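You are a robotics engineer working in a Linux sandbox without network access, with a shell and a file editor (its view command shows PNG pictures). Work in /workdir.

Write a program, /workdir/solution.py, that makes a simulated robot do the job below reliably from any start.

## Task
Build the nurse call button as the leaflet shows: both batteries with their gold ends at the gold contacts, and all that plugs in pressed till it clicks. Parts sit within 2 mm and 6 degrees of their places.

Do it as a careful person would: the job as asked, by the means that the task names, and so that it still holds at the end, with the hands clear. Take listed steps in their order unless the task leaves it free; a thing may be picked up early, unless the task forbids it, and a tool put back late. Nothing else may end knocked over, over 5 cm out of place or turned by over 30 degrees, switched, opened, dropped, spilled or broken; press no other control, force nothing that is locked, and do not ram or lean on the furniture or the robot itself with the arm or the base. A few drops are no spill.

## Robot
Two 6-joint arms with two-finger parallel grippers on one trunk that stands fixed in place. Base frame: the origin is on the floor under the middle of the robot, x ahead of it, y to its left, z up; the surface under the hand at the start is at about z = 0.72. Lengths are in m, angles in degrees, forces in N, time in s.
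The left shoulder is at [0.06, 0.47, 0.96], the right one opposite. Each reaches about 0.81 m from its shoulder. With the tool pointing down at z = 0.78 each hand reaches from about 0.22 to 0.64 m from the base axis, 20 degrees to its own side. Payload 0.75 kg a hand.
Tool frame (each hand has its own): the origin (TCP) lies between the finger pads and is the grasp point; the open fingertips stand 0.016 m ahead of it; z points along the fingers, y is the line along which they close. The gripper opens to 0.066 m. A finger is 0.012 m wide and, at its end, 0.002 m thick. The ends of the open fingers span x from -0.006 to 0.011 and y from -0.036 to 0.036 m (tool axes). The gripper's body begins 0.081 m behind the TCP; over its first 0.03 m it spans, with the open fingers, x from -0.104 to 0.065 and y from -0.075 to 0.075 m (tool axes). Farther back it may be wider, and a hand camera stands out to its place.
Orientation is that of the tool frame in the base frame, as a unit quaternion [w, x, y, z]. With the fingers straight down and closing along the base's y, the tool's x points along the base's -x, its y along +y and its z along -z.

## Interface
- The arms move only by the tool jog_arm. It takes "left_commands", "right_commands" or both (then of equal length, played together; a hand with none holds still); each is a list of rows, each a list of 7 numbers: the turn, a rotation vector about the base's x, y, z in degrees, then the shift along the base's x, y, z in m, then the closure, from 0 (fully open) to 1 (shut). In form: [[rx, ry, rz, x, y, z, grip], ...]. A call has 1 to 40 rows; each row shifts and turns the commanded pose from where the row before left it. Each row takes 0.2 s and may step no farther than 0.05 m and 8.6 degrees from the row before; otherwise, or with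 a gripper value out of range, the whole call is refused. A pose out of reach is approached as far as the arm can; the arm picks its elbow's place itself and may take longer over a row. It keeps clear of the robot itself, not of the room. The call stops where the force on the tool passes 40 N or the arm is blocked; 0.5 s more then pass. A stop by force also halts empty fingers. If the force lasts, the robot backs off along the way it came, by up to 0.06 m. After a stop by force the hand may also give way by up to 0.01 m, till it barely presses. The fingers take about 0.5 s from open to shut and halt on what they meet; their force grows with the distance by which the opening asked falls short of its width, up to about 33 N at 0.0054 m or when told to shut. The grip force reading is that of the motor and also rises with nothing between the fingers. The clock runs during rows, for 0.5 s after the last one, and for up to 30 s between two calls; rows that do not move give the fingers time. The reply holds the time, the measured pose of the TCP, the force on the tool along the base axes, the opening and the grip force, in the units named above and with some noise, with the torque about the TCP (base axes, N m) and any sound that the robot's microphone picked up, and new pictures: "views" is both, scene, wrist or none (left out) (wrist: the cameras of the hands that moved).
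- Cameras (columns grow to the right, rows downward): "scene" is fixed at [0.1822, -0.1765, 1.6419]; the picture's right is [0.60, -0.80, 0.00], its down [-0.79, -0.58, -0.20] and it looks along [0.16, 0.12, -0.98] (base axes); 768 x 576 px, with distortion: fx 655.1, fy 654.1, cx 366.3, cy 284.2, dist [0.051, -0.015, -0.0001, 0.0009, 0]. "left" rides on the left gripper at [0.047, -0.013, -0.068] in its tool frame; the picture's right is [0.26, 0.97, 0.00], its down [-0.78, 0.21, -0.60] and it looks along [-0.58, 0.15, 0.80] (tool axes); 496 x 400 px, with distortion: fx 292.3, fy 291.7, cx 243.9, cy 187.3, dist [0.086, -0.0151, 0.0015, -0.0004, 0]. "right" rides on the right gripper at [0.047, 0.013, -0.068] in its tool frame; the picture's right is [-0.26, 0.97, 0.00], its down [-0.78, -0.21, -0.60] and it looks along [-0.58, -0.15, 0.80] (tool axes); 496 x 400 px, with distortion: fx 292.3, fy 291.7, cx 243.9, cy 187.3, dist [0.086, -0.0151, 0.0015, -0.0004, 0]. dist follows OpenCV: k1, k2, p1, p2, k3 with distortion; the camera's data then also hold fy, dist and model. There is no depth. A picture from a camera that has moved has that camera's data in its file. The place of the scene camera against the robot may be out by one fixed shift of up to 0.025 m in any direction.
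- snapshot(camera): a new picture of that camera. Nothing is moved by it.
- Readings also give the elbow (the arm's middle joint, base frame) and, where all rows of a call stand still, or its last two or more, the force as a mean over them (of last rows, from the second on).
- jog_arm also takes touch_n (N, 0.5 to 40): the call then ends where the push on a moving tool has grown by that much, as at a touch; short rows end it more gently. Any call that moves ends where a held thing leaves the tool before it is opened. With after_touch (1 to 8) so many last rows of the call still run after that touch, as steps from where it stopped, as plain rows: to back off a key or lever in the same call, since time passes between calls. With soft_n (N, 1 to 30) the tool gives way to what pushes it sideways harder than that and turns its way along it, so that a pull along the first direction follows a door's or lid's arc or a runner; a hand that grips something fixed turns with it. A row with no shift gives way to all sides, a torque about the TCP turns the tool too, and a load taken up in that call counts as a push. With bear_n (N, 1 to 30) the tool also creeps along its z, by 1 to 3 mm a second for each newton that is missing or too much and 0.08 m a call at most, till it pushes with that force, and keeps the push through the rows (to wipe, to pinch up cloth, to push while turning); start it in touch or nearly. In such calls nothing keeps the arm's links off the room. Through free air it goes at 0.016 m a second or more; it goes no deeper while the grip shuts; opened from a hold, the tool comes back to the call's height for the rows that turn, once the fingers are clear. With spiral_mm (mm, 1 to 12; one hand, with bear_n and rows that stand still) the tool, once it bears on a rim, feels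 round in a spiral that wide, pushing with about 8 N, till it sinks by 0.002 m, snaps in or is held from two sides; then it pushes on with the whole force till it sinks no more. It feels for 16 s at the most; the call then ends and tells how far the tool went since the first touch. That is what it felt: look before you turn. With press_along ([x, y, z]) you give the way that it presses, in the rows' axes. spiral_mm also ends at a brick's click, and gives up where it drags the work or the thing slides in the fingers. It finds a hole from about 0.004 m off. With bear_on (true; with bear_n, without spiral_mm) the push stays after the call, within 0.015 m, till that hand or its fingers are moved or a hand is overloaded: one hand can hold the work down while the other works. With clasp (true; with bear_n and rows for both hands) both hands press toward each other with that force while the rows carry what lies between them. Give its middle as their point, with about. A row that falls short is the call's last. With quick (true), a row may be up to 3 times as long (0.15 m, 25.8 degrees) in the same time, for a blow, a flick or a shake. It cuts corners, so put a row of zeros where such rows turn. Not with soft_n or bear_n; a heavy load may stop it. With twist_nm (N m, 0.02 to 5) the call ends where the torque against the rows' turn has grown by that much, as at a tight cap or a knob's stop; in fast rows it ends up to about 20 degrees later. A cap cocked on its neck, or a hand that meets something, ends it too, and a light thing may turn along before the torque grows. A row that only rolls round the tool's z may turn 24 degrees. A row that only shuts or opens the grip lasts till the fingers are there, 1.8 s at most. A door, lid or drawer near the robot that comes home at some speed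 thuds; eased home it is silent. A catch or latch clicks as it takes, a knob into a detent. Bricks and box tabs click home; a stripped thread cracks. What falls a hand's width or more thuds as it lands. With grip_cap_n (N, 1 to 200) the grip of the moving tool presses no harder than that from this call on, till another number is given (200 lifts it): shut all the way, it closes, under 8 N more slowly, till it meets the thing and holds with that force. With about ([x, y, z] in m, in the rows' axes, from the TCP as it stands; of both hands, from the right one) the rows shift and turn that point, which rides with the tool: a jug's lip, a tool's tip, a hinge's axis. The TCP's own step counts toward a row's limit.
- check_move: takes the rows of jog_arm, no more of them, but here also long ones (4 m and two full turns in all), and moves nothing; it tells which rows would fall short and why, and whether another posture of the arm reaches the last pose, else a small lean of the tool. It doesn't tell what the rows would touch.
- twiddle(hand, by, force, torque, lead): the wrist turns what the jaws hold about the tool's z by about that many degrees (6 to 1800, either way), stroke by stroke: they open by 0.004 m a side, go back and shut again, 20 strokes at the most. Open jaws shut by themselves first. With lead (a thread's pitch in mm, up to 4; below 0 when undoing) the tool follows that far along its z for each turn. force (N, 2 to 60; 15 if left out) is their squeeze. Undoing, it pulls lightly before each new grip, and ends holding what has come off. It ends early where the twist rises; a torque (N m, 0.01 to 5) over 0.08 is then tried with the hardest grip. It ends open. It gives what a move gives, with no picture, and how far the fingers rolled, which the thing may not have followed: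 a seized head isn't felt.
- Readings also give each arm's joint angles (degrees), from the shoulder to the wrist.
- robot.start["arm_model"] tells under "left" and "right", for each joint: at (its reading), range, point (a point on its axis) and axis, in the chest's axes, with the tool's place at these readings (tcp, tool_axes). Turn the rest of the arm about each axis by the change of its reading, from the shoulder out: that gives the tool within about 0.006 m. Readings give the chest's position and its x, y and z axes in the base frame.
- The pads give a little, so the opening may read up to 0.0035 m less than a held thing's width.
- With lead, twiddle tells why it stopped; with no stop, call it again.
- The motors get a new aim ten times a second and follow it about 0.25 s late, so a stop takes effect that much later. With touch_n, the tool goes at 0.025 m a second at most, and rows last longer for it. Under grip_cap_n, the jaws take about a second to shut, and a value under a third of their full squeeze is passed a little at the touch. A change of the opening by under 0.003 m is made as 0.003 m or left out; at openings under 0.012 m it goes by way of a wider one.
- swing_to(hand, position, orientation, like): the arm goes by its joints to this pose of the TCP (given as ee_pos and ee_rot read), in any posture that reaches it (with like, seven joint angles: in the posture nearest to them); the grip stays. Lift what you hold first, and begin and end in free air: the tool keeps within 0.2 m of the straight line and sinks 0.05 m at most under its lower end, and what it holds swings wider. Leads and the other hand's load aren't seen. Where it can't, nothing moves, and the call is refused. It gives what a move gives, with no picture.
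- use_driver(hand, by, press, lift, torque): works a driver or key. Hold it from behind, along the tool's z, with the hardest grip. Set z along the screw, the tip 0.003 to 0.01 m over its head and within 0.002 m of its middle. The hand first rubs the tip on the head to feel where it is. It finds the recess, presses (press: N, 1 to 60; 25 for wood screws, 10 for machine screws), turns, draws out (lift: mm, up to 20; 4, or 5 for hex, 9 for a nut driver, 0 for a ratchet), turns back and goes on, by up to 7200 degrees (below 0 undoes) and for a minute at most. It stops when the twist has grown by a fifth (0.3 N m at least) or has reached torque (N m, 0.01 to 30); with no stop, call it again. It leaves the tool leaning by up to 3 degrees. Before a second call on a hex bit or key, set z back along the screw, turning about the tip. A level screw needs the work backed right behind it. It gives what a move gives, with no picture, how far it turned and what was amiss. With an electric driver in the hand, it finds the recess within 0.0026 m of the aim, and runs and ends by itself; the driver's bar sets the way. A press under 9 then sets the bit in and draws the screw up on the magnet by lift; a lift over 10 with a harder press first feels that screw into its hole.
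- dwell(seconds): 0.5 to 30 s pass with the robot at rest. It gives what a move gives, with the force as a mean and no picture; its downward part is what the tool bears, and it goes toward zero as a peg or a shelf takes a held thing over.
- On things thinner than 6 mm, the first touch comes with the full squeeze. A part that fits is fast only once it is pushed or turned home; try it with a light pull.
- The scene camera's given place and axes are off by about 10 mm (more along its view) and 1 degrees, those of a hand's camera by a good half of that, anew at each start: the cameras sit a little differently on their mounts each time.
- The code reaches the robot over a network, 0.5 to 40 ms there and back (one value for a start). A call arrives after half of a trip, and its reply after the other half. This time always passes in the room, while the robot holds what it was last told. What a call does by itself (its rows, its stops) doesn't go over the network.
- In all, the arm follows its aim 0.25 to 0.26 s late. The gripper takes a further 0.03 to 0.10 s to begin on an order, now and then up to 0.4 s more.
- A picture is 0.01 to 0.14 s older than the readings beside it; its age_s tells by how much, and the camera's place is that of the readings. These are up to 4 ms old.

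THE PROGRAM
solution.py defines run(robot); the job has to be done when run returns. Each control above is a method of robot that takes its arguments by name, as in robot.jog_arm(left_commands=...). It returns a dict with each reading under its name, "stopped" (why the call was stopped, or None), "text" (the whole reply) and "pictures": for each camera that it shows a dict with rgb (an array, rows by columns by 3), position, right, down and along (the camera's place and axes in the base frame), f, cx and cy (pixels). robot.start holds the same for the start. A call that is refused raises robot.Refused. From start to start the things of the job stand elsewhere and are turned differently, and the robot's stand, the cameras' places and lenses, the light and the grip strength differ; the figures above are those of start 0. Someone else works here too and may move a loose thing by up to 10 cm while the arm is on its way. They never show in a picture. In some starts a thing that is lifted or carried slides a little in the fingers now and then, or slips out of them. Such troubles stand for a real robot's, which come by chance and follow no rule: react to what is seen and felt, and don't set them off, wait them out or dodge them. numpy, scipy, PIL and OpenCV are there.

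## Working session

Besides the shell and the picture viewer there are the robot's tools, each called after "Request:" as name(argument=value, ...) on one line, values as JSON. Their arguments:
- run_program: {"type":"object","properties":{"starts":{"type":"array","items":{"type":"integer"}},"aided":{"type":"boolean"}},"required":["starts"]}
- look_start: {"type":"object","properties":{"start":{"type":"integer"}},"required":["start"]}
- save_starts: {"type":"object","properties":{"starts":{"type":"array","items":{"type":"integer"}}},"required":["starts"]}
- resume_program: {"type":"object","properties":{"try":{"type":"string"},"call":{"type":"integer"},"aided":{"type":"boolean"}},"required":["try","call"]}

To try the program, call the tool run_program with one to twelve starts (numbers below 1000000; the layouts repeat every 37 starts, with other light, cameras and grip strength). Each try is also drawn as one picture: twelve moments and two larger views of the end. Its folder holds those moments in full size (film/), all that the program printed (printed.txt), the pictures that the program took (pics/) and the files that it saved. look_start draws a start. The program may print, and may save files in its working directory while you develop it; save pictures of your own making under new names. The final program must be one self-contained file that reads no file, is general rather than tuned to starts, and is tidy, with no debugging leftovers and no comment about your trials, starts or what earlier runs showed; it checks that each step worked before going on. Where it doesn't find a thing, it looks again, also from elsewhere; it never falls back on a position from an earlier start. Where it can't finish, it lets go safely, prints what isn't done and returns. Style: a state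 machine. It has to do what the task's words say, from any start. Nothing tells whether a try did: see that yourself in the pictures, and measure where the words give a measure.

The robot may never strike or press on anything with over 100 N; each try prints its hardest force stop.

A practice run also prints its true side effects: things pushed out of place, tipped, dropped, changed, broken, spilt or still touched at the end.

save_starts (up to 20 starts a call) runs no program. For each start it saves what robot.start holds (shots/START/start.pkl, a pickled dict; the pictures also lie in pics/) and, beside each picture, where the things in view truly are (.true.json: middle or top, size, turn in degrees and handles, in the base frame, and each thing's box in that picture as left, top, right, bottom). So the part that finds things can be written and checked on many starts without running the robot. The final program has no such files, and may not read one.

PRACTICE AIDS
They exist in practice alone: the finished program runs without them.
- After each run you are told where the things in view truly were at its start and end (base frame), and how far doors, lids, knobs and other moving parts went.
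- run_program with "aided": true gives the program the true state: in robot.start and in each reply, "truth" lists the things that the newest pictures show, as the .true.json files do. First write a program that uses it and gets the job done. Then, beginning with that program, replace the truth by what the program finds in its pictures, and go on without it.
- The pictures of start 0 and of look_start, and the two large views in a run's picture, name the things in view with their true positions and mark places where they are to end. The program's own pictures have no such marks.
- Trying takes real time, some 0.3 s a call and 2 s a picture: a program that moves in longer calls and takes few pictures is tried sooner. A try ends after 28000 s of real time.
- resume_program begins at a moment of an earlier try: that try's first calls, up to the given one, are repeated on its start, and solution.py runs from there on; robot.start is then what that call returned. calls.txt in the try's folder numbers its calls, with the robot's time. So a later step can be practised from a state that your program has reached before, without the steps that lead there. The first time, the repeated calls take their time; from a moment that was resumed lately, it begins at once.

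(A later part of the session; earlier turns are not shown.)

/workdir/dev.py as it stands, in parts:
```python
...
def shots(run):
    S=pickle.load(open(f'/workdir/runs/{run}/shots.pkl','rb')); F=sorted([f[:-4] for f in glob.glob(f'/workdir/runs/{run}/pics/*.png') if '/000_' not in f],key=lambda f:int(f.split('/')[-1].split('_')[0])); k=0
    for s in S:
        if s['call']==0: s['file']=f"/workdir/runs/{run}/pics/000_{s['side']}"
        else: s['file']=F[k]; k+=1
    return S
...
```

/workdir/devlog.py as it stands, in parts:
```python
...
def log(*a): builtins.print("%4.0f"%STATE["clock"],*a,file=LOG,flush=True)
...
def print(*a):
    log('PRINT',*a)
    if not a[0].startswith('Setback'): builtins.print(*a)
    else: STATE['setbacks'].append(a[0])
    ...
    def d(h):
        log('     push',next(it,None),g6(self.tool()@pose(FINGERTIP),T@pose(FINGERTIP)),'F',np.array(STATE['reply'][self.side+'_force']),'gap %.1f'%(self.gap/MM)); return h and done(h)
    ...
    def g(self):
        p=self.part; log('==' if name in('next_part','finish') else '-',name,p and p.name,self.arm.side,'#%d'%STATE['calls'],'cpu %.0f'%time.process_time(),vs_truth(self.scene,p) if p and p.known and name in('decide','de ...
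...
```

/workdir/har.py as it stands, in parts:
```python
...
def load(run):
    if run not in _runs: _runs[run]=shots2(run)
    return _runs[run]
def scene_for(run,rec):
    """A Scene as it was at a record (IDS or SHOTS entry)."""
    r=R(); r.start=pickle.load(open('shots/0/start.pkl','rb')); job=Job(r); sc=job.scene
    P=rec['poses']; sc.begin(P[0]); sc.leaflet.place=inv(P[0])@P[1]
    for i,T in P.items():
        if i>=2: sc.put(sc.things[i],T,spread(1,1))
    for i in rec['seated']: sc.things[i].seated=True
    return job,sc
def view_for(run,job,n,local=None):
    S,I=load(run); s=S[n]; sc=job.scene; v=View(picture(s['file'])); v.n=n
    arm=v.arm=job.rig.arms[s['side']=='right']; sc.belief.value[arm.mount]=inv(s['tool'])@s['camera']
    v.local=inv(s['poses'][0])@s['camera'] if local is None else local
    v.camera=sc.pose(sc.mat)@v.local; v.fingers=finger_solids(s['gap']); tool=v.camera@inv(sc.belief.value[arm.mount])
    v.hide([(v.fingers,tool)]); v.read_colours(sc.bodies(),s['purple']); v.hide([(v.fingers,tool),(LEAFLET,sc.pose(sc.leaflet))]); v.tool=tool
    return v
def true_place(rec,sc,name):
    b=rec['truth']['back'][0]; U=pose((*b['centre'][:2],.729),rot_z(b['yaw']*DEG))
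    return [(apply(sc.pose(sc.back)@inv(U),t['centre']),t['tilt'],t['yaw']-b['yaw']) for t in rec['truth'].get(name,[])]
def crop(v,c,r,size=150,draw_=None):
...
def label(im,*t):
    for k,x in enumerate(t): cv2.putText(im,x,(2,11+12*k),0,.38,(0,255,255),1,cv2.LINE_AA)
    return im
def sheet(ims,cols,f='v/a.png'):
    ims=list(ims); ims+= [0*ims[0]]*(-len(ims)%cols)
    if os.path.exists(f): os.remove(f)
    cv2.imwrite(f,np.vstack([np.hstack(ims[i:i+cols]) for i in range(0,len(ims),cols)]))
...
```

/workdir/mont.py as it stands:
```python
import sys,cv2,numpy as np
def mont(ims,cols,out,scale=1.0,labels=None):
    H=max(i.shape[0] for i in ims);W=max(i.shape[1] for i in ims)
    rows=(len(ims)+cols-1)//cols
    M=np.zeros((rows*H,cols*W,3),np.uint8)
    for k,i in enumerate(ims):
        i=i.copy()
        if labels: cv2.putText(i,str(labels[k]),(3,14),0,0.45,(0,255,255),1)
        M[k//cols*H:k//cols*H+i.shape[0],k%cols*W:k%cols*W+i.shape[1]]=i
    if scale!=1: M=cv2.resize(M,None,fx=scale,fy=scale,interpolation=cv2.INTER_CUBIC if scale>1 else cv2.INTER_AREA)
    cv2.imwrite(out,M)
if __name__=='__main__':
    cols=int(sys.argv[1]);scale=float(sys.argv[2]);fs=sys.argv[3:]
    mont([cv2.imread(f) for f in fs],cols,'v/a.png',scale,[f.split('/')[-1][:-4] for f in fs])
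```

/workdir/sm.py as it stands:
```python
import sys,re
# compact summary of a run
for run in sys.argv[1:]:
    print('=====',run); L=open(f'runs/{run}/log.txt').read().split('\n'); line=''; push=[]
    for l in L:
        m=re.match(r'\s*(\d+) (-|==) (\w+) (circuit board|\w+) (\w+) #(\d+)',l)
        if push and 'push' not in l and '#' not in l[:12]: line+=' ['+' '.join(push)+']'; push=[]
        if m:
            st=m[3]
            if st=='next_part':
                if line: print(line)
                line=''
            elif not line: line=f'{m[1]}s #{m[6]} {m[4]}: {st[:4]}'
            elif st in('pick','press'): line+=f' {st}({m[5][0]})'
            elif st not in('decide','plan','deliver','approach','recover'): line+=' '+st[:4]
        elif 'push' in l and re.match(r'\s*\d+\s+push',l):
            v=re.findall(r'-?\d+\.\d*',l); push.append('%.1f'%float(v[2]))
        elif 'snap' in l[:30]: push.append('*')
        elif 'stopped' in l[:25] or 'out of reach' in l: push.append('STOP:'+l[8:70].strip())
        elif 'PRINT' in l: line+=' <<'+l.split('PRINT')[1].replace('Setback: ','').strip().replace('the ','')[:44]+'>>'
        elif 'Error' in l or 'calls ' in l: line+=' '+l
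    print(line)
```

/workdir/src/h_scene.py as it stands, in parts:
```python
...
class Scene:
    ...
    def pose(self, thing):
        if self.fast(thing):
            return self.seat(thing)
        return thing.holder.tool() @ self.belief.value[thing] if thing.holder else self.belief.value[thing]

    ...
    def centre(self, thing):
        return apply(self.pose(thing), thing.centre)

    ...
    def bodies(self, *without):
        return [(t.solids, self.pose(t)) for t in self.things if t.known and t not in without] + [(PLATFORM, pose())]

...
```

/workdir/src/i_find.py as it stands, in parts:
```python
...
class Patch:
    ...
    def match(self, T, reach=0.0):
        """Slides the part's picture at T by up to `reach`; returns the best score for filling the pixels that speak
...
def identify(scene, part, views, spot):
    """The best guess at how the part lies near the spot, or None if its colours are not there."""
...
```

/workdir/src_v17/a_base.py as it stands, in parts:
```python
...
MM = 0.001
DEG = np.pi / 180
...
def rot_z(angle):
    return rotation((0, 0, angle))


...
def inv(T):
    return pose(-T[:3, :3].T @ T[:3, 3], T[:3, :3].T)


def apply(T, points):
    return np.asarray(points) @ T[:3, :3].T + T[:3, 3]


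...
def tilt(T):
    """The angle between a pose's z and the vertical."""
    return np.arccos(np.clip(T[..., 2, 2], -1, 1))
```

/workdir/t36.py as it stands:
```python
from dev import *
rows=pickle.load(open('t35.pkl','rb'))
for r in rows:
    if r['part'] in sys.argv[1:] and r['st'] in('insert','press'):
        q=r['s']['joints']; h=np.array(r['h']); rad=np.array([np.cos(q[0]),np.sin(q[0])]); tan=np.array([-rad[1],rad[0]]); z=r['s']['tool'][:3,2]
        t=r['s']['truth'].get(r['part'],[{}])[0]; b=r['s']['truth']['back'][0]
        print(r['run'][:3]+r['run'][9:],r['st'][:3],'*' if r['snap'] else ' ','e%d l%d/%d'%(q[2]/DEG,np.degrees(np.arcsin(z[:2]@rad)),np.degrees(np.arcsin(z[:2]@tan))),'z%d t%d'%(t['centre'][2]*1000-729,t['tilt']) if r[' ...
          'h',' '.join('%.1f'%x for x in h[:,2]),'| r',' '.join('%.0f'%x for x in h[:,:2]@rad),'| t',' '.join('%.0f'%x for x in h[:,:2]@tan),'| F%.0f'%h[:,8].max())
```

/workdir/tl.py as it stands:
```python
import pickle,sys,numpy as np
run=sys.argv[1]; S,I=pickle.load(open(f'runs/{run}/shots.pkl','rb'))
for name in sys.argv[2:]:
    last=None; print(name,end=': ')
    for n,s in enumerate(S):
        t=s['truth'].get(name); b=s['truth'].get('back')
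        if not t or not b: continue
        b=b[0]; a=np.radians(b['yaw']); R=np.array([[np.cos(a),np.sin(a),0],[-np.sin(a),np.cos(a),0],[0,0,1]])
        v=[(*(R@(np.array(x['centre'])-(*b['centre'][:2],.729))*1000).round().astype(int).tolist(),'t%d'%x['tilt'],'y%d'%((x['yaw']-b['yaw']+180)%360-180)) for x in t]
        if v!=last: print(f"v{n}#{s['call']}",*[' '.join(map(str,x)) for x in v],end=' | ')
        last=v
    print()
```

```bash
cd /workdir && python sm.py 029_start11 029_start12 029_start26 029_start29 029_start15 | grep -v "circuit board: insp$" | grep -vE "^[0-9]+s #[0-9]+ [a-z ]+: (insp|exam pick\(.\) inse \[[^]]*\] chec)$" | sed 's/\[[-0-9. ]*\]/[]/g' | cut -c1-700; python tl.py 029_start12 battery | cut -c1-800
```

```text
===== 029_start11
0s #0 None: get_ find surv
281s #104 lamp: sear exam <<lamp is not where it was.>>
361s #120 lamp: sear exam pick(l) set_ [] exam pick(l) inse [1.6 -1.1 -4.0 * -8.0 -7.7] chec
508s #191 radio: exam pick(l) set_ [] exam pick(r) inse [1.3 0.6 -1.8 * -4.9 -4.3] chec
646s #271 switch: sear exam pick(l) set_ [] exam pick(r) inse [1.0 -0.1 * -4.9 -4.9] chec
898s #433 cover: exam pick(r) inse [] chec press(r) [4.8 4.3 4.3 4.1 3.7 * 3.5 3.7] chec
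973s #484 lens: exam pick(r) set_ [] exam <<lens is not where it was.>>
1036s #515 lens: exam pick(l) inse [] chec press(l) [8.2 6.3 6.2 5.9 STOP:#564 stopped in row 2 (left hand): the held thing left the too] <<part slipped out of left hand.>>
1126s #565 lens: exam press(l) <<lens does not stand as it should to be pushe>> []
1185s #588 lens: exam pick(l) inse [] chec press(l) [] chec press(l) [5.1 2.3 2.0 1.9 1.7 1.4 1.3 1.2 STOP:#662 stopped in row 4 (left hand): the force on the tool passe 2.3] chec press(l) [] chec press(l) [] chec insp exam <<lens is not where it was.>>
1335s #711 lens: exam pick(l) inse [] inse [] chec press(l) <<lens does not stand as it should to be pushe>> []
1434s #780 lens: exam pick(l) <<fingers do not get round lens.>>
1467s #798 lens: exam press(l) <<lens does not stand as it should to be pushe>> []
1506s #816 lens: exam pick(l) <<fingers do not get round lens.>>
1523s #830 lens: exam pick(l) inse [] chec press(l) [7.4 6.0 5.5 5.4 5.2 5.1 5.0 4.8 5.4 STOP:#891 stopped in row 3 (left hand): the held thing left the too] <<part slipped out of left hand.>>
1622s #891 lens: exam press(l) <<lens does not stand as it should to be pushe>> []
1644s #910 lens: exam pick(l) set_ [] exam pick(l) inse [] chec press(l) [] chec press(l) [] chec press(l) [] chec press(l) [5.2 4.9 4.6 4.5 4.3 4.0 3.7 3.5 STOP:#1053 stopped in row 3 (left hand): the held thing left the to] <<part slipped out of left hand.>>
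1865s #1054 lens: exam pick(l) <<fingers do not get round lens.>>
1924s #1079 lens: exam pick(l) set_ [] exam pick(l) set_ [] exam pick(l) inse [] chec insp exam press(l) [3.0 2.5 1.8 * 1.1 1.9] chec
2140s #1202 key: sear exam pick(r) inse [2.8 -3.4 * -4.6 -4.6] chec
2221s #1247 None: fini <<The call button is built.>> 2230 calls 1248 pics 264 real 2828 cpu 411 setbacks 13
===== 029_start12
0s #0 None: get_ find surv
252s #99 lamp: exam pick(l) set_ [] exam pick(r) set_ [] exam pick(l) inse [1.2 -0.4 -2.1 * -5.3 -5.3] chec
467s #208 radio: exam pick(r) set_ [] exam pick(r) inse [2.4 * -2.2 -2.0] chec
595s #272 switch: exam pick(l) set_ [] exam pick(r) inse [1.8 1.0 -1.2 * -4.6 -4.3] chec
700s #331 circuit board: insp pick(r) inse [] chec insp pick(r) inse [] chec insp pick(r) inse [] chec insp pick(r) inse [] chec insp pick(r) inse [] chec insp
992s #548 battery: exam <<battery is not where it was.>>
1020s #556 battery: sear <<battery is nowhere to be seen.>>
1042s #563 battery: sear <<battery is nowhere to be seen.>>
1062s #570 battery: sear <<battery is nowhere to be seen.>>
1087s #578 battery: sear exam <<battery is not where it was.>>
1145s #595 battery: sear exam pick(r) inse [0.7 -0.2 * -4.5 -4.8] chec
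1260s #656 cover: exam pick(r) inse <<cover cannot be lined up with its place.>> inse [-0.2 -0.4 -0.6 -0.9 -1.1 * -2.2 -1.7] chec
1338s #711 lens: sear exam pick(l) inse [-1.0 -3.5 -4.1 * -5.0 -4.8] chec
1417s #757 key: exam pick(r) inse [] inse [] inse <<key cannot be lined up with its place.>> inse [] inse <<key cannot be lined up with its place.>> inse [-0.6 -3.2 * -5.3 -5.1] chec
1569s #875 None: fini <<The call button is built.>> 1577 calls 876 pics 209 real 2234 cpu 316 setbacks 8
===== 029_start26
0s #0 None: get_ find surv
266s #87 lamp: exam pick(l) [STOP:#106 stopped in row 2 (left hand): the force on the tool passe] <<left arm was stopped.>>
312s #108 lamp: exam pick(l) [STOP:#129 stopped in row 1 (left hand): the force on the tool passe] <<left arm was stopped.>>
357s #131 lamp: exam pick(l) inse [] inse [] inse <<lamp cannot be lined up with its place.>> inse <<lamp cannot be lined up with its place.>> inse <<lamp cannot be lined up with its place.>> put_ set_ [] exam pick(l) inse [] inse [] inse [] inse <<lamp cannot be lined up with its place.>> put_ set_ [] exam pick(l) inse [] inse [3.4 2.8 1.1 0.3 * -2.3 -1.8] chec
700s #372 circuit board: insp exam pick(l) set_ [] exam pick(l) inse [] chec
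1170s #618 cover: exam pick(l) set_ [] exam pick(l) inse [0.6 -1.2 -3.0 -3.3 -3.4 * -4.2 -3.9] chec
1267s #678 lens: sear exam pick(r) set_ [] exam pick(r) set_ [] exam pick(r) set_ [] exam pick(l) inse [] chec press(l) [2.4 1.8 1.2 * 1.0 1.4] chec
1571s #829 key: exam pick(r) set_ [] exam pick(l) inse [-0.2 * -4.0 -3.9] chec
1689s #893 None: fini <<The call button is built.>> 1698 calls 894 pics 200 real 2374 cpu 324 setbacks 6
===== 029_start29
0s #0 None: get_ find surv
258s #98 lamp: exam pick(l) inse [] inse [1.0 -0.4 -1.4 -3.2 * -6.1 -5.7] chec
327s #146 radio: sear exam <<radio is not where it was.>>
386s #162 radio: sear exam <<radio is not where it was.>>
442s #176 radio: sear exam <<radio is not where it was.>>
503s #191 radio: sear exam pick(r) set_ [] exam pick(l) set_ [] exam pick(l) inse [2.2 0.9 -1.0 -2.5 * -6.2 -6.0] chec
815s #340 battery: exam pick(r) inse [] inse <<battery cannot be lined up with its place.>> inse [2.3 * 0.2 0.4] chec
1045s #503 lens: exam pick(r) set_ [] exam pick(l) inse [-1.3 -3.9 -4.3 * -5.1 -5.0] chec
1207s #601 None: fini <<The call button is built.>> 1214 calls 602 pics 143 real 1880 cpu 281 setbacks 4
===== 029_start15
0s #0 None: get_ find surv
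272s #94 lamp: exam pick(l) inse [] inse [] inse [] inse [0.1 -1.0 -2.5 -3.4 -3.7 * -5.4] chec
468s #234 switch: sear exam pick(l) inse [1.8 1.5 0.1 * -3.7 -3.5] chec
526s #271 battery: exam pick(r) set_ [] exam pick(l) inse [0.9 0.1 -0.5 -0.8 * -4.3 -4.2] chec
636s #337 battery: exam pick(r) set_ [] exam pick(l) inse [-0.2 -0.6 -2.6 -3.7 -4.0 * -4.0 -3.4] chec
768s #419 cover: exam pick(l) set_ [] exam pick(l) inse [-2.0 -3.4 -3.6 -3.8 * -5.0 -4.3] chec
858s #479 lens: exam pick(l) set_ [] exam pick(l) set_ [] exam pick(l) inse [] inse [0.6 -1.2 -1.9 -2.4 -2.3 * -3.0] chec
1045s #587 key: exam pick(r) set_ [] exam pick(l) <<fingers do not get round key.>>
1144s #637 key: exam pick(l) <<fingers do not get round key.>>
1187s #660 key: exam pick(l) <<fingers do not get round key.>>
1257s #715 None: fini <<The call button is built.>> 1263 calls 716 pics 152 real 1868 cpu 231 setbacks 3
battery: v2#8 204 -175 7 t9 y14 47 -173 7 t9 y-114 | v16#53 204 -174 7 t9 y14 47 -172 7 t9 y-114 | v24#97 203 -174 7 t9 y14 46 -172 7 t9 y-114 | v48#206 203 -175 7 t9 y14 46 -173 7 t9 y-114 | v65#270 204 -175 7 t9 y14 47 -173 7 t9 y-114 | v78#331 203 -174 7 t9 y14 46 -172 7 t9 y-114 | v82#350 199 -177 7 t9 y13 42 -173 7 t9 y-115 | v83#352 204 -175 7 t9 y14 47 -173 7 t9 y-114 | v85#367 203 -174 7 t9 y14 46 -172 7 t9 y-114 | v90#389 198 -176 7 t9 y13 41 -172 7 t9 y-115 | v91#391 204 -174 7 t9 y14 47 -172 7 t9 y-114 | v93#399 203 -174 7 t9 y14 46 -172 7 t9 y-114 | v106#454 204 -175 7 t9 y14 47 -173 7 t9 y-114 | v109#466 203 -174 7 t9 y14 46 -172 7 t9 y-114 | v114#485 201 -171 7 t9 y14 44 -169 7 t9 y-114 | v116#489 202 -171 7 t9 y14 45 -169 7 t9 y-114 | v117#502 201 -173 7 t9 y14 44 -171 7 t9 
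```

```bash
cd /workdir && python - <<'E'
import pickle
for run,parts,a,b in (('029_start12',['back','circuit board'],70,135),):
    S,I=pickle.load(open(f'runs/{run}/shots.pkl','rb'))
    for p in parts:
        last=None; print(p,end=': ')
        for n in range(a,b):
            t=S[n]['truth'][p][0]; v=([round(x*1000) for x in t['centre']],t['yaw'],t['tilt'])
            if v!=last: print(f"v{n}#{S[n]['call']}",*v[0],*v[1:],end=' | ')
            last=v
        print()
E
grep -E "(decide|deliver) circuit|plan [lrh]" runs/029_start12/log.txt | awk '$1>690 && $1<1000' | cut -c1-175; grep -E "(decide) (lamp|buzzer|radio|switch)" runs/029_start12/log.txt | awk '$1>200 && $1<1000' | cut -c1-175 | tail -9; echo; python tl.py 029_start15 key; grep -E "key" runs/029_start15/log.txt | tail -22 | cut -c1-170
```

```text
back: v70#286 460 -35 739 -90.0 0 | v78#331 459 -36 739 -90.0 0 | v82#350 459 -37 750 -89.0 7 | v83#352 460 -35 739 -90.0 0 | v85#367 459 -36 739 -90.0 0 | v90#389 458 -38 752 -89.0 9 | v91#391 459 -35 739 -90.0 0 | v93#399 459 -36 739 -90.0 0 | v106#454 460 -35 739 -90.0 0 | v109#466 459 -36 739 -90.0 0 | v114#485 456 -38 743 -90.0 0 | v116#489 456 -37 743 -90.0 2 | v117#502 458 -38 743 -90.0 1 | v118#506 458 -38 743 -89.0 4 | v128#548 455 -42 743 -91.0 0 | 
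circuit board: v70#286 460 -6 743 -90.0 0 | v78#331 460 -7 743 -90.0 0 | v82#350 457 -9 769 -90.0 1 | v83#352 458 -7 775 -90.0 1 | v84#354 458 -7 751 -90.0 1 | v85#367 459 -7 744 -89.0 1 | v86#371 459 -7 743 -90.0 0 | v90#389 457 -10 769 -90.0 1 | v91#391 460 -7 776 -90.0 0 | v92#393 459 -7 753 -90.0 1 | v93#399 459 -7 743 -89.0 1 | v94#403 459 -7 743 -90.0 0 | v98#418 458 -9 772 -90.0 2 | v99#420 457 -8 773 -90.0 1 | v100#422 458 -7 753 -89.0 1 | v101#435 459 -7 743 -89.0 1 | v102#439 459 -7 743 -90.0 0 | v106#454 453 -10 767 -89.0 1 | v107#456 460 -8 775 -90.0 1 | v108#458 460 -8 752 -90.0 1 | v109#466 459 -7 743 -90.0 1 | v110#470 459 -7 743 -90.0 0 | v114#485 452 -9 766 -89.0 1 | v115#487 458 -8 776 -90.0 1 | v116#489 456 -11 753 -90.0 2 | v117#502 458 -9 747 -89.0 1 | v118#506 458 -9 746 -89.0 4 | v128#548 455 -13 747 -90.0 0 | 
 702 - decide circuit board right #333 cpu 178 U[-28.5   1.3  18. ] tilt 1 yaw 0 | err [0.5 0.3 4. ] tilt 0 yaw 0 [1.4 4.  1.  0. ] 
 702    plan rw36:18>18 cost 5.6 3.2s
 724 - deliver circuit board right #349 cpu 183 U[-27.6  -1.8  44.4] tilt 2 yaw 0 | err [ 0.4 -0.3  4.4] tilt 1 yaw -1  [ 0.6  0.  -0.1] [ 0.3  0.1 -0. ]
 724    plan held>18 cost 3.1 0.5s
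 750 - decide circuit board right #373 cpu 187 U[-29.3   0.8  18.6] tilt 1 yaw -0 | err [-0.3  0.8  4.6] tilt 0 yaw 0 [ 0.9  4.6  1.4 -0.1] 
 750    plan rw36:19>18 cost 5.6 2.3s
 770 - deliver circuit board right #388 cpu 190 U[-27.2  -1.4  44.5] tilt 2 yaw -0 | err [ 0.9 -0.9  4.5] tilt 1 yaw -1  [ 1.6  0.  -0.2] [ 0.1 -0.1  0. ]
 770    plan held>19 cost 3.5 0.4s
 793 - decide circuit board right #405 cpu 194 U[-28.    0.7  18. ] tilt 1 yaw 0 | err [1.  0.7 4. ] tilt 0 yaw 0 [1.2 4.  1.  0.1] 
 793    plan rw36:17>18 cost 5.6 3.1s
 810 - deliver circuit board right #417 cpu 199 U[-28.1  -0.9  46.7] tilt 2 yaw 0 | err [-1.1  0.1  3.7] tilt 2 yaw 0  [-1.   0.  -0.2] [ 0.1 -0.6  0. ]
 810    plan held>19 cost 3.4 0.4s
 835 - decide circuit board right #441 cpu 203 U[-28.    0.9  18. ] tilt 1 yaw 0 | err [1.  0.9 4. ] tilt 0 yaw 0 [1.3 4.  1.3 0.1] 
 835    plan rw36:17>18 cost 5.6 2.6s
 853 - deliver circuit board right #453 cpu 206 U[-27.3  -6.5  42.1] tilt 2 yaw 1 | err [-2.3  0.5  4.1] tilt 1 yaw 1  [0.3 0.  1.5] [ 0.2 -0.   0. ]
 853    plan held>19 cost 10.3 11.7s
 886 - decide circuit board right #472 cpu 222 U[-27.9   0.9  18.1] tilt 1 yaw 0 | err [1.1 0.9 4.1] tilt 0 yaw 0 [1.4 4.1 1.1 0.3] 
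 886    plan rw36:17>18 cost 5.6 3.0s
 904 - deliver circuit board right #484 cpu 226 U[-28.6  -7.   41.2] tilt 2 yaw 1 | err [ 0.4 -3.   4.2] tilt 1 yaw 1  [ 0.9  0.  -0.7] [ 0.2  0.2 -0. ]
 904    plan held>18 cost 5.1 1.7s
 930 - decide circuit board right #508 cpu 232 U[-29.8   1.2  15.4] tilt 1 yaw 0 | err [-0.8  0.7 -1.6] tilt 4 yaw 0 [1.5 1.4 1.4 0.5] 
 947    plan rw14:2>0 cost 0.9 0.3s
 966    plan held>0 cost 0.1 0.1s
 348 - decide lamp right #137 cpu 127 U[-102.2 -116.4    6.6] tilt 89 yaw 75 | err [-0.2 -0.4  0.6] tilt 90 yaw 75 [122.1 -12.4  87.7  -0.2] 
 416 - decide lamp left #172 cpu 143 U[ -95.4 -113.9    6.9] tilt 0 yaw 91 | err [ 0.6  0.1 -0.1] tilt 0 yaw -110 [117.8 -12.1   0.4  -0. ] 
 464 - decide lamp left #206 cpu 146 U[-63.6  -0.2  20. ] tilt 4 yaw 0 | err [ 1.4 -0.2  1. ] tilt 1 yaw 11 [0.4 0.7 3.7 0. ] 
 491 - decide radio right #215 cpu 153 U[12.3 63.9  5.6] tilt 0 yaw -130 | err [ 0.3 -0.1 -0.4] tilt 0 yaw 50 [ 69.  -12.2   0.   50.1] 
 550 - decide radio right #241 cpu 165 U[ -16.2 -124.1    6.1] tilt 1 yaw -149 | err [ 0.8 -0.1  0.1] tilt 0 yaw 30 [122.2 -11.9   0.9  30.5] 
 592 - decide radio right #270 cpu 167 U[10.5 -4.6 18.6] tilt 1 yaw 0 | err [-0.5  0.4  0.6] tilt 1 yaw 0 [0.8 0.6 1.6 0.1] 
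 607 - decide switch left #275 cpu 170 U[-144.9  -21.9    6.9] tilt 2 yaw 91 | err [-0.9  0.1 -0.1] tilt 0 yaw 2 [134.9 -12.9   1.5   1.4] 
 645 - decide switch left #298 cpu 176 U[ -44.3 -125.8    6.5] tilt 2 yaw 150 | err [-0.3 -0.8 -0.5] tilt 0 yaw 60 [130.4 -12.4   2.2 -30.5] 
 700 - decide switch right #331 cpu 178 U[-11.8   0.3  19. ] tilt 1 yaw -0 | err [ 0.2 -0.7  0. ] tilt 0 yaw -180 [ 0.2 -0.   0.5 -0.1] 

key: v2#8 280 -176 8 t0 y-149 | v16#51 280 -175 8 t0 y-149 | v52#232 281 -175 8 t0 y-149 | v116#517 281 -176 8 t0 y-149 | v134#605 281 -178 39 t0 y-149 | v135#607 74 -126 22 t1 y-48 | v136#617 74 -127 8 t0 y-49 | v148#695 73 -127 41 t1 y-48 | v149#697 -13 0 69 t0 y-63 | v150#699 -13 -2 45 t0 y-64 | v151#715 -12 0 35 t0 y-64 | 
1198    v144 key ok 101/117 s0.3 [-0.1  0.  -0.1] [-0.   0.1  0. ]
1206 PRINT Setback: the fingers do not get round the key.
1206 - recover key left #674 cpu 227   
1208 == next_part key left #675 cpu 227   
1208 - examine key left #675 cpu 227   
1210     id119 key [145] merit 2.34 odd 0.00 sure 1 U[  73.8 -127.2    8. ] tilt 0 yaw 90 | err [-0.2 -0.2  0. ] tilt 0 yaw -49 1.3s
1210    v145 key ok 120/120 s0.2 [0. 0. 0.] [ 0.1 -0.  -0. ]
1210 - decide key left #677 cpu 229 U[  73.8 -127.2    8. ] tilt 0 yaw 90 | err [-0.2 -0.2  0. ] tilt 0 yaw -49 [153.5 -27.2   0.4  -0. ] 
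1210 - plan key left #677 cpu 229   
1210 - pick key left #677 cpu 229   
1218    v146 key ok 108/111 s0.8 [-0.1 -0.2 -0.3] [-0.1  0.4  0.1]
1219    v147 key ok 107/113 s3.7 [1.6 0.4 1.4] [-0.1  0.1  0. ]
1234 - deliver key left #694 cpu 230 U[  72.6 -124.6   41. ] tilt 1 yaw 61 | err [-0.4  2.4  0. ] tilt 1 yaw -48  [-1.6  0.   0.8] [ 0.1 -0.2  0. ]
1234    v148 key ok 65/71 s2.1 [-0.1  1.3  0.2] [ 0.5  0.1 -0.1]
1234 - approach key left #695 cpu 230   [-1.2  0.2  0.6] [-0.2 -0.   0. ]
1236    v149 key ok 53/71 s0.3 [ 0.   0.  -0.1] [-0. -0.  0.]
1236 - insert key left #697 cpu 230   [-1.2  0.2  0.6] [-0.2  0.  -0. ]
1238    v150 key ok 39/72 s0.4 [ 0.1 -0.  -0. ] [ 0.1 -0.1 -0. ]
1256 - check key left #713 cpu 231   
1257    v151 key ok 106/111 s1.5 [ 0.2  0.3 -1.3] [ 0.4  0.9 -0. ]
1257 - decide key left #715 cpu 231 U[-12.2   0.3  34.3] tilt 1 yaw -0 | err [-0.2  0.3 -0.7] tilt 0 yaw -64 [ 0.4 -1.2  0.9 -0. ] 
1257 == next_part key left #715 cpu 231   
```

```bash
cd /workdir && awk '$1>=695 && $1<=703' runs/029_start12/log.txt | cut -c1-150; python - <<'E'
from har import *
run='029_start12'; S,I=load(run); ims=[]
for n in (78,79,87):
    job,sc=scene_for(run,S[n]); v=view_for(run,job,n); p=sc.parts[0]
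    ims.append(label(crop(v,sc.centre(p),.066,520,((p.solids,sc.pose(p)),sc.bodies(p)+[(v.fingers,v.tool)])),f'v{n}'))
sheet(ims,3)
E
```

```text
 699 - check switch right #329 cpu 177   
 700    v78 work board ok 126/148 s1.3 [-1.4 -0.4 -0.3] [ 0.   0.2 -0. ]
 700    v78 back ok 460/484 s0.9 [-0.7 -0.1  0.2] [-0.  0. -0.]
 700    v78 circuit board ok 94/140 s1.1 [-0.5 -0.7 -0.2] [ 0.   0.  -0.2]
 700    v78 switch ok 56/67 s0.6 [-0.3  0.2 -0. ] [ 0.2  0.5 -0.1]
 700 - decide switch right #331 cpu 178 U[-11.8   0.3  19. ] tilt 1 yaw -0 | err [ 0.2 -0.7  0. ] tilt 0 yaw -180 [ 0.2 -0.   0.5 -0.1] 
 700 == next_part switch right #331 cpu 178   
 700 - inspect circuit board right #331 cpu 178   
 702    v79 work board ok 149/164 s1.0 [-0.9 -0.2 -0.5] [-0.1  0.2 -0.1]
 702    v79 back ok 430/465 s0.1 [-0.1 -0.  -0. ] [-0.  0. -0.]
 702    v79 circuit board ok 112/199 s3.2 [ 1.5 -0.5  4.1] [ 0.4  0.9 -0. ]
 702 - decide circuit board right #333 cpu 178 U[-28.5   1.3  18. ] tilt 1 yaw 0 | err [0.5 0.3 4. ] tilt 0 yaw 0 [1.4 4.  1.  0. ] 
 702 - plan circuit board right #333 cpu 178   
 702    plan rw36:18>18 cost 5.6 3.2s
 702 - pick circuit board right #333 cpu 182   
```

View /workdir/v/a.png

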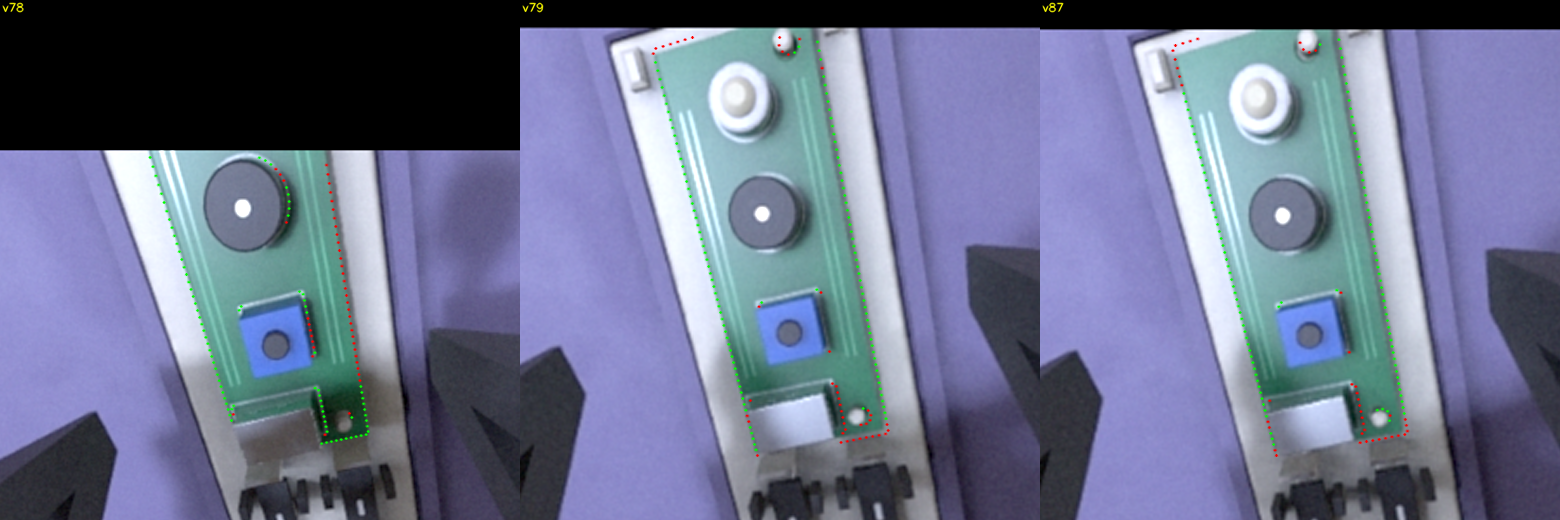

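```bash
cd /workdir && cat > t37.py <<'E'
from dev import *
import re
from collections import Counter
C=Counter(); odd=[]
for f in sorted(glob.glob('runs/0[12]*/log.txt')):
    run=f.split('/')[1]
    if run<'015' or not os.path.exists(f'runs/{run}/shots.pkl'): continue
    S,I=pickle.load(open(f'runs/{run}/shots.pkl','rb'))
    for l in open(f):
        m=re.match(r'\s*\d+\s+v(\d+) circuit board (\w+) (\d+)/(\d+) s([\d.]+)',l)
        if not m: continue
        s=S[int(m[1])]
        if 3 not in s['seated'] or 'circuit board' not in s['truth']: continue
        t=s['truth']['circuit board'][0]; b=s['truth']['back'][0]; U=pose(b['centre'],rot_z(b['yaw']*DEG)); d=apply(inv(U),t['centre'])/MM-(-29,0,4)
        inplace=abs(d).max()<2.2 and abs(t['tilt']-b['tilt'])<4 and abs(t['yaw']-b['yaw'])<3
        fo,ex=int(m[3]),int(m[4]); key=('in' if inplace else 'OUT','big' if ex>=60 else 'small',m[2],min(int(fo/ex*10),5)/10); C[key]+=1
        if ex>=60 and (inplace and fo/ex<.4 or not inplace and m[2]=='ok'): odd.append(f"{run[:3]}{run[9:]}v{m[1]}{'' if inplace else 'OUT'} {fo}/{ex}")
for k in sorted(C): print(k,C[k],end='; ')
print(); print(odd[:60])
E
python t37.py
```

```text
('OUT', 'big', 'BAD', 0.0) 55; ('OUT', 'big', 'BAD', 0.1) 41; ('OUT', 'big', 'BAD', 0.2) 43; ('OUT', 'big', 'BAD', 0.3) 38; ('OUT', 'big', 'BAD', 0.4) 13; ('OUT', 'big', 'BAD', 0.5) 4; ('OUT', 'big', 'ok', 0.5) 22; ('OUT', 'small', 'BAD', 0.0) 3; ('OUT', 'small', 'BAD', 0.1) 3; ('OUT', 'small', 'BAD', 0.2) 2; ('OUT', 'small', 'BAD', 0.3) 4; ('OUT', 'small', 'BAD', 0.4) 5; ('OUT', 'small', 'BAD', 0.5) 1; ('OUT', 'small', 'ok', 0.5) 20; ('in', 'big', 'BAD', 0.0) 4; ('in', 'big', 'BAD', 0.1) 11; ('in', 'big', 'BAD', 0.2) 13; ('in', 'big', 'BAD', 0.3) 27; ('in', 'big', 'BAD', 0.4) 48; ('in', 'big', 'BAD', 0.5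) 2; ('in', 'big', 'ok', 0.5) 786; ('in', 'small', 'BAD', 0.0) 13; ('in', 'small', 'BAD', 0.1) 3; ('in', 'small', 'BAD', 0.2) 6; ('in', 'small', 'BAD', 0.3) 23; ('in', 'small', 'BAD', 0.4) 25; ('in', 'small', 'BAD', 0.5) 35; ('in', 'small', 'ok', 0.5) 240; 
['0161v92 30/83', '01611v36 28/98', '01611v142 18/75', '01615v59 26/98', '01625v20 49/176', '01626v55 41/133', '01626v56 42/140', '01626v57 36/98', '01629v37OUT 79/105', '01629v38OUT 102/160', '01629v39OUT 113/167', '01629v41OUT 124/209', '01629v42OUT 75/93', '01629v62OUT 41/63', '01629v64OUT 37/69', '01629v77OUT 43/86', '01629v104OUT 39/67', '01629v111OUT 80/104', '01632v154 36/93', '01633v105OUT 44/77', '01633v131OUT 136/168', '01633v132OUT 203/233', '01633v134OUT 121/141', '01633v137OUT 146/165', '01633v138OUT 162/188', '01633v139OUT 201/236', '01633v153OUT 139/172', '0166v62 26/66', '0166v68 38/98', '0166v69 24/62', '0166v70 23/74', '0167v52 21/83', '0167v54 46/132', '0167v59 18/80', '0167v61 39/113', '0167v68 24/101', '0167v74 30/94', '0167v96 28/85', '0167v103 18/84', '0167v111 19/109', '0167v118 22/88', '0167v127 18/108', '0167v130 36/92', '0167v131 36/93', '0167v136 14/76', '0167v138 46/120', '0167v152 19/83', '0167v187 36/100', '0291v66 31/86', '0291v135 26/69', '02911v40 39/101', '02911v210 12/84', '02911v211 12/78', '02911v212 14/82', '02911v214 28/90', '02911v215 15/83', '02911v216 0/85', '02911v217 16/93', '02911v218 5/101', '02911v219 18/85']
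```

```bash
cd /workdir && python tl.py 029_start11 lens | cut -c1-420; awk '$1>=970 && $1<=1200' runs/029_start11/log.txt | grep -E "id[0-9]+ lens|plan [lrh]" | cut -c1-150 | head -20
```

```text
lens: v2#8 336 -185 0 t90 y-93 | v17#61 336 -184 0 t90 y-93 | v26#102 335 -185 0 t90 y-93 | v67#269 336 -185 0 t90 y-93 | v75#299 335 -185 0 t90 y-93 | v91#381 335 -184 0 t90 y-93 | v98#419 336 -185 0 t90 y-93 | v112#465 336 -186 0 t90 y-93 | v115#484 336 -185 0 t90 y-93 | v121#502 337 -187 32 t90 y-94 | v122#504 24 -122 29 t91 y-67 | v123#514 13 -68 8 t180 y128 | v129#532 13 -69 38 t180 y127 | v130#535 -65 1 71 t171
 979     id157 lens [116] merit 1.20 odd 0.15 sure 1 U[ 335.5 -185.5   -1.2] tilt 90 yaw -93 | err [-0.5 -0.5 -1.2] tilt 90 yaw -93 1.2s
 989     id158 lens [116, 117, 118] merit 1.40 odd 0.00 sure 1 U[ 335.9 -185.9   -1.2] tilt 0 yaw 89 | err [-0.1 -0.9 -1.2] tilt 90 yaw -93 4.2s
 989 - plan lens right #490 cpu 264   
 989    plan rw18:1>0 lw18:18>18 cost 5.0 0.4s
1008    plan held>1 lw18:18>18 cost 4.9 0.3s
1032     id159 lens [123] none 0.0s
1032     id161 lens [123] merit 1.88 odd 0.25 sure 0 U[ 12.6 -66.8   6. ] tilt 22 yaw -27 | err [-0.4  1.2 -2. ] tilt 180 yaw 128 0.9s
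1039     id162 lens [124] merit 2.21 odd 0.25 sure 0 U[ 14.7 -66.3   5.6] tilt 25 yaw -59 | err [ 1.7  1.7 -2.4] tilt 180 yaw 128 1.0s
1057     id163 lens [124, 125, 126] merit 1.85 odd 0.25 sure 0 U[ 12.7 -67.    6.5] tilt 6 yaw -65 | err [-0.3  1.  -1.5] tilt 180 yaw 128 3.5s
1057 - plan lens left #522 cpu 275   
1057    plan lw18:33>18 cost 7.3 0.4s
1078    plan held>18 cost 5.0 0.1s
1130     id166 lens [135] merit 2.13 odd 0.25 sure 0 U[-62.3  -2.6  33.8] tilt 12 yaw -149 | err [ 1.7 -1.6 -6.2] tilt 177 yaw 163 1.4s
1162     id167 lens [135, 136, 137] merit 1.70 odd 0.00 sure 1 U[-63.4  -0.4  37.3] tilt 0 yaw 90 | err [ 0.6  0.6 -2.7] tilt 177 yaw 163 4.4s
1188     id168 lens [139] merit 2.15 odd 0.25 sure 0 U[-61.4  -1.1  34.5] tilt 20 yaw -120 | err [ 2.6 -0.1 -5.5] tilt 178 yaw 158 1.3s
1197     id169 lens [139, 140, 141] merit 2.10 odd 0.25 sure 0 U[-63.    0.9  36.3] tilt 10 yaw -4 | err [ 1.   1.9 -3.7] tilt 178 yaw 158 3.8s
1197 - plan lens left #594 cpu 293   
1197    plan lw18:31>18 cost 8.9 0.5s
```

```bash
cd /workdir && sed -n 1,75p src/b_shapes.py; python t36.py lamp | grep -vE "^02925|^02932" | cut -c1-120
```

```text
# ---------------------------------------------------------------- shapes

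# Each paint's usual colour, then its tints against the work board's: the least and most brightness, red against
# green with its spread, blue against yellow with its spread.
COLOURS = {
    "purple": ((84, 78, 142), (-1.3, 0.6, 0.00, 0.045, 0.00, 0.07)),
    "table": ((160, 130, 118), (-1.2, 1.0, 0.10, 0.035, -0.63, 0.07)),
    "white": ((165, 166, 182), (-0.4, 1.4, -0.04, 0.05, -0.35, 0.10)),
    "cream": ((160, 155, 145), (-0.5, 1.2, -0.02, 0.06, -0.48, 0.11)),
    "grey": ((95, 95, 104), (-1.2, 1.5, -0.03, 0.06, -0.38, 0.12)),
    "black": ((26, 26, 33), (-4.0, -0.7, -0.05, 0.07, -0.28, 0.11)),
    "glossy": ((26, 26, 33), (-4.0, 0.1, -0.05, 0.07, -0.28, 0.11)),
    "hole": ((30, 30, 45), (-4.0, -0.3, -0.03, 0.30, -0.30, 0.30)),
    "green": ((22, 92, 60), (-1.5, 0.5, -0.95, 0.28, -0.29, 0.15)),
    "gold": ((125, 92, 22), (-1.3, 0.9, 0.24, 0.10, -1.50, 0.30)),
    "blue": ((22, 50, 140), (-1.6, 0.5, -0.45, 0.18, 0.58, 0.22)),
    "red": ((140, 20, 28), (-1.9, 0.3, 1.45, 0.40, -1.10, 0.32)),
    "orange": ((175, 78, 18), (-1.4, 0.5, 0.67, 0.14, -1.85, 0.42)),
}
PAINT = {name: k for k, name in enumerate(COLOURS)}
LOG_COLOUR = np.log(np.array([colour for colour, _ in COLOURS.values()]) + 12)
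TINTS = np.array([tint for _, tint in COLOURS.values()], np.float32)
BOX, CYLINDER, BALL = range(3)
PLAIN, MUTE, DRAWN, HOLLOW, SHINY = range(5)
CUBE = np.array([(x, y, z) for x in (-1, 1) for y in (-1, 1) for z in (-1, 1)], float)
FACES = [np.flatnonzero(CUBE[:, axis] == side) for axis in range(3) for side in (-1, 1)]
EDGES = [(*np.intersect1d(FACES[f], FACES[g]), f, g) for f in range(6) for g in range(f // 2 * 2 + 2, 6)]


class Solid:
    """A box (tapered if `corners` are given), an upright cylinder or an ellipsoid, given in mm.

    The style tells how it shows: PLAIN by its outline, MUTE too faintly to be tracked, DRAWN as a thin printed
    line, HOLLOW as the dark opening of a hole, SHINY by the edges of its broad faces, with any contrast.
    """

    def __init__(self, kind, colour, centre, size, style=PLAIN, turn=None, corners=CUBE):
        self.kind, self.paint, self.style, self.corners = kind, PAINT[colour], style, corners
        self.frame = pose(np.array(centre) * MM, turn)
        self.half = np.array(size) * MM / 2
        faces = np.array([corners[face] for face in {BOX: FACES, CYLINDER: FACES[4:], BALL: FACES[4:]}[kind]])
        normals = unit(np.cross(faces[:, 1] - faces[:, 0], faces[:, 2] - faces[:, 0]))
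        self.normals = normals * np.sign((normals * (faces[:, 0] - corners.mean(0))).sum(1))[:, None]
        self.levels = (self.normals * faces[:, 0]).sum(1)


def box(colour, x, y, z, length, width, style=PLAIN):
    return Solid(BOX, colour, (x, y, (z[0] + z[1]) / 2), (length, width, z[1] - z[0]), style)


def disc(colour, x, y, z, diameter, style=PLAIN):
    return Solid(CYLINDER, colour, (x, y, (z[0] + z[1]) / 2), (diameter, diameter, z[1] - z[0]), style)


def dome(colour, z, height, diameter):
    return Solid(BALL, colour, (0, 0, z), (diameter, diameter, 2 * height))


def wedge(colour, corners, style=PLAIN):
    low, high = corners.min(0), corners.max(0)
    return Solid(BOX, colour, (low + high) / 2, high - low, style, corners=(2 * corners - low - high) / (high - low))


def outline(solid, eye, spacing):
    """Points and tangents, in the solid's unit coordinates, on the edges and limbs that `eye` may see."""
    eye = apply(inv(solid.frame), eye) / solid.half
    front = solid.normals @ eye > solid.levels
    points, tangents = [np.zeros((0, 3))], [np.zeros((0, 3))]

    def steps(length):
        n = int(np.clip(length / spacing, 1, 60))
        return (np.arange(n)[:, None] + 0.5) / n

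0161 ins * e55 l8/7  h 1.1 -0.5 -1.2 -3.6 -3.3 | r 1 1 2 2 2 | t -0 -0 -1 -0 -0 | F17
01615 ins   e59 l1/-3  h -2.3 -4.9 -4.9 -5.7 -7.5 -7.4 | r -2 -2 -3 -3 -2 -2 | t 1 2 2 3 4 4 | F16
01615 pre   e53 l0/0 z6 t90 h -2.1 -11.5 -11.9 -12.1 -12.2 -12.3 -12.4 -12.4 -11.5 | r -2 -6 -5 -4 -4 -4 -4 -4 -4 | t 0 
01615 pre   e53 l0/0 z6 t90 h -1.5 -11.4 -11.9 -12.0 -12.1 -12.2 -12.3 -11.2 | r -2 -6 -5 -5 -5 -4 -4 -6 | t 0 1 1 1 0 0
01615 pre   e52 l-1/0 z6 t90 h -2.2 -11.5 -11.7 -11.8 -11.9 -12.1 -12.1 -11.2 | r 0 -2 -0 -0 -0 0 0 -1 | t 0 1 1 1 1 1 1
01620 ins * e53 l0/0  h 0.3 -1.5 -3.7 -6.6 -6.2 | r 1 0 0 1 0 | t -0 -1 -1 -1 -1 | F16
01625 ins * e53 l0/1  h 2.7 1.1 -0.9 -3.4 -6.1 -6.1 | r 2 0 0 0 -0 0 | t -0 -0 -0 0 0 0 | F15
01626 ins   e52 l8/0  h 0.8 -3.2 -9.1 -9.3 -9.4 -9.2 | r 1 -4 -5 -3 -2 -2 | t -0 -0 0 0 0 -0 | F22
01626 pre   e50 l8/0 z24 t49 h 5.0 3.7 3.1 2.5 2.2 2.1 1.9 1.8 1.9 | r 6 1 0 -3 -3 -2 -2 -2 -3 | t 4 4 5 4 5 5 5 5 4 | F
01626 ins * e52 l8/-3  h 0.6 -1.1 -2.8 -5.9 -5.8 | r 0 0 -0 -0 -0 | t 0 0 0 0 0 | F14
01629 ins * e45 l4/-7  h 0.5 -0.7 -5.0 -5.0 | r 2 -1 -1 -1 | t -0 -1 -1 -1 | F9
01630 ins * e44 l14/9  h 0.6 -0.4 -2.1 -6.0 -5.8 | r -0 0 0 0 -0 | t -0 -1 -1 -1 -1 | F13
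01632 ins * e50 l23/-9  h 2.1 0.7 -1.3 -4.9 -4.1 | r 2 2 2 1 -0 | t -0 -0 -0 -0 0 | F12
01633 ins * e51 l0/-8  h 1.4 0.2 -2.0 -4.9 -5.0 | r 0 0 -0 0 0 | t 0 -0 0 0 0 | F14
0166 ins * e56 l6/5  h 1.7 1.3 -0.2 -2.3 -6.0 -5.2 | r -0 -0 -0 -0 -0 -0 | t -0 -0 -1 -0 -0 -0 | F15
0167 ins * e53 l19/9  h -1.3 -3.6 -5.6 -7.8 -7.8 | r 1 2 2 2 2 | t -0 0 0 1 0 | F16
0291 ins * e43 l5/3  h 3.6 1.6 0.9 -2.0 -1.7 | r 0 0 -1 -1 -1 | t -0 -0 -0 -0 -0 | F14
02911 ins * e51 l15/-6  h 1.6 -1.1 -4.0 -8.0 -7.7 | r 0 1 0 1 0 | t 0 1 1 1 1 | F13
02912 ins * e46 l4/-5  h 1.2 -0.4 -2.1 -5.3 -5.3 | r -0 0 0 0 -1 | t 0 0 0 0 0 | F12
02915 ins   e59 l1/2  h 0.1 -0.1 -0.2 -0.4 0.1 | r -2 -2 -3 -3 -3 | t 1 0 0 0 0 | F16
02915 ins   e60 l1/2  h -1.3 -1.5 -1.6 -1.7 -1.9 -1.7 | r -3 -0 -0 -0 -0 -1 | t 0 0 -0 -0 -0 -0 | F18
02915 ins   e59 l1/1  h -1.5 -3.0 -3.0 -3.1 -3.4 -3.4 | r -1 -2 -2 -2 -2 -2 | t 1 1 1 1 1 2 | F16
02915 ins * e60 l2/0  h 0.1 -1.0 -2.5 -3.4 -3.7 -5.4 | r 0 0 0 0 0 1 | t 2 1 1 1 1 1 | F17
02926 ins   e58 l8/6  h 1.8 1.0 -3.4 -3.7 -3.9 -3.9 | r 1 1 -2 -1 -0 -0 | t -0 -0 -1 -1 -1 -1 | F20
02926 ins   e36 l0/2  h 6.4 9.6 6.0 5.5 5.4 5.7 | r 1 -1 -1 -0 -0 1 | t 1 -0 1 1 1 1 | F16
02926 ins   e55 l10/-2  h 5.0 4.7 4.7 4.7 5.1 | r 1 2 2 2 1 | t -1 -1 -0 0 -1 | F20
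02926 ins   e52 l9/-1  h 4.1 3.3 2.7 1.3 -0.6 -3.0 | r 1 -2 -1 0 0 -1 | t 1 -0 -0 -1 -2 -3 | F21
02926 ins   e50 l9/-1  h 3.0 3.3 3.4 3.4 3.3 | r 1 4 4 4 2 | t -2 -2 -2 -2 -2 | F16
02926 ins   e56 l11/0  h 3.4 3.4 3.3 3.1 3.5 | r 1 2 2 2 0 | t -1 0 0 0 -1 | F16
02926 ins * e54 l11/0  h 3.4 2.8 1.1 0.3 -2.3 -1.8 | r 0 1 1 1 -0 -2 | t 0 1 1 1 0 -0 | F19
02929 ins   e44 l3/-7  h 1.3 0.1 0.1 -0.1 0.3 | r 1 2 2 3 3 | t 2 2 2 3 3 | F15
02929 ins * e43 l2/-7  h 1.0 -0.4 -1.4 -3.2 -6.1 -5.7 | r -0 -1 -1 -1 -1 -1 | t -0 -1 -1 -1 -1 -1 | F17
02933 ins * e68 l9/13  h -0.5 -2.2 -3.4 -5.1 -8.1 -8.1 | r -0 -1 -1 -1 -2 -1 | t -1 -2 -1 -2 -2 -2 | F18
0297 ins * e45 l15/-6  h 0.1 -1.0 -2.7 -6.0 -5.8 | r 1 1 2 1 1 | t -0 -0 -0 -0 0 | F13
```

```bash
cd /workdir && cat > t38.py <<'E'
from har import *
# crops of the best guess and of the best guess nearest the true tilt: run id ...
run=sys.argv[1]; S,I=load(run); ims=[]
for k in map(int,sys.argv[2:]):
    r=I[k]; job,sc=scene_for(run,r); p=sc.things[r['part']]; V=[view_for(run,job,*v) for v in r['views']]; g=identify(sc,p,V,r['spot']); tp=true_place(r,sc,p.name)[0]
    C=sorted(g.chosen,key=lambda c:-c.merit)
    print(k,len(V),'true',tp[1],' '.join('%.2f/t%d'%(c.merit,tilt(c.pose)/DEG) for c in C[:12]))
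    for c in [g]+[c for c in C if abs(tilt(c.pose)/DEG-tp[1])<15][:1]:
        for v,T in zip(V,c.poses): ims.append(label(crop(v,apply(c.pose,p.centre),p.radius*1.2+.004,240,((p.solids,T),sc.bodies(p))),f'id{k} {c.merit:.2f} t{tilt(T)/DEG:.0f}'))
sheet(ims,6)
E
python t38.py 029_start11 158 163 167
```

```text
158 3 true 90 1.40/t0 1.40/t94 1.38/t90 1.38/t90 1.37/t95 1.37/t96 1.29/t10 1.24/t12 1.22/t5 1.22/t179 1.19/t175 1.17/t174
163 3 true 180 1.86/t5 1.76/t12 1.74/t12 1.71/t0 1.65/t15 1.39/t179 1.38/t164 1.31/t169 1.26/t168 1.12/t152 1.10/t151 1.09/t152
167 3 true 177 1.70/t0 1.61/t10 1.48/t17 1.41/t16 1.40/t16 1.30/t16 1.20/t27 1.17/t179 1.13/t23 1.13/t159 1.10/t153 1.05/t163
```

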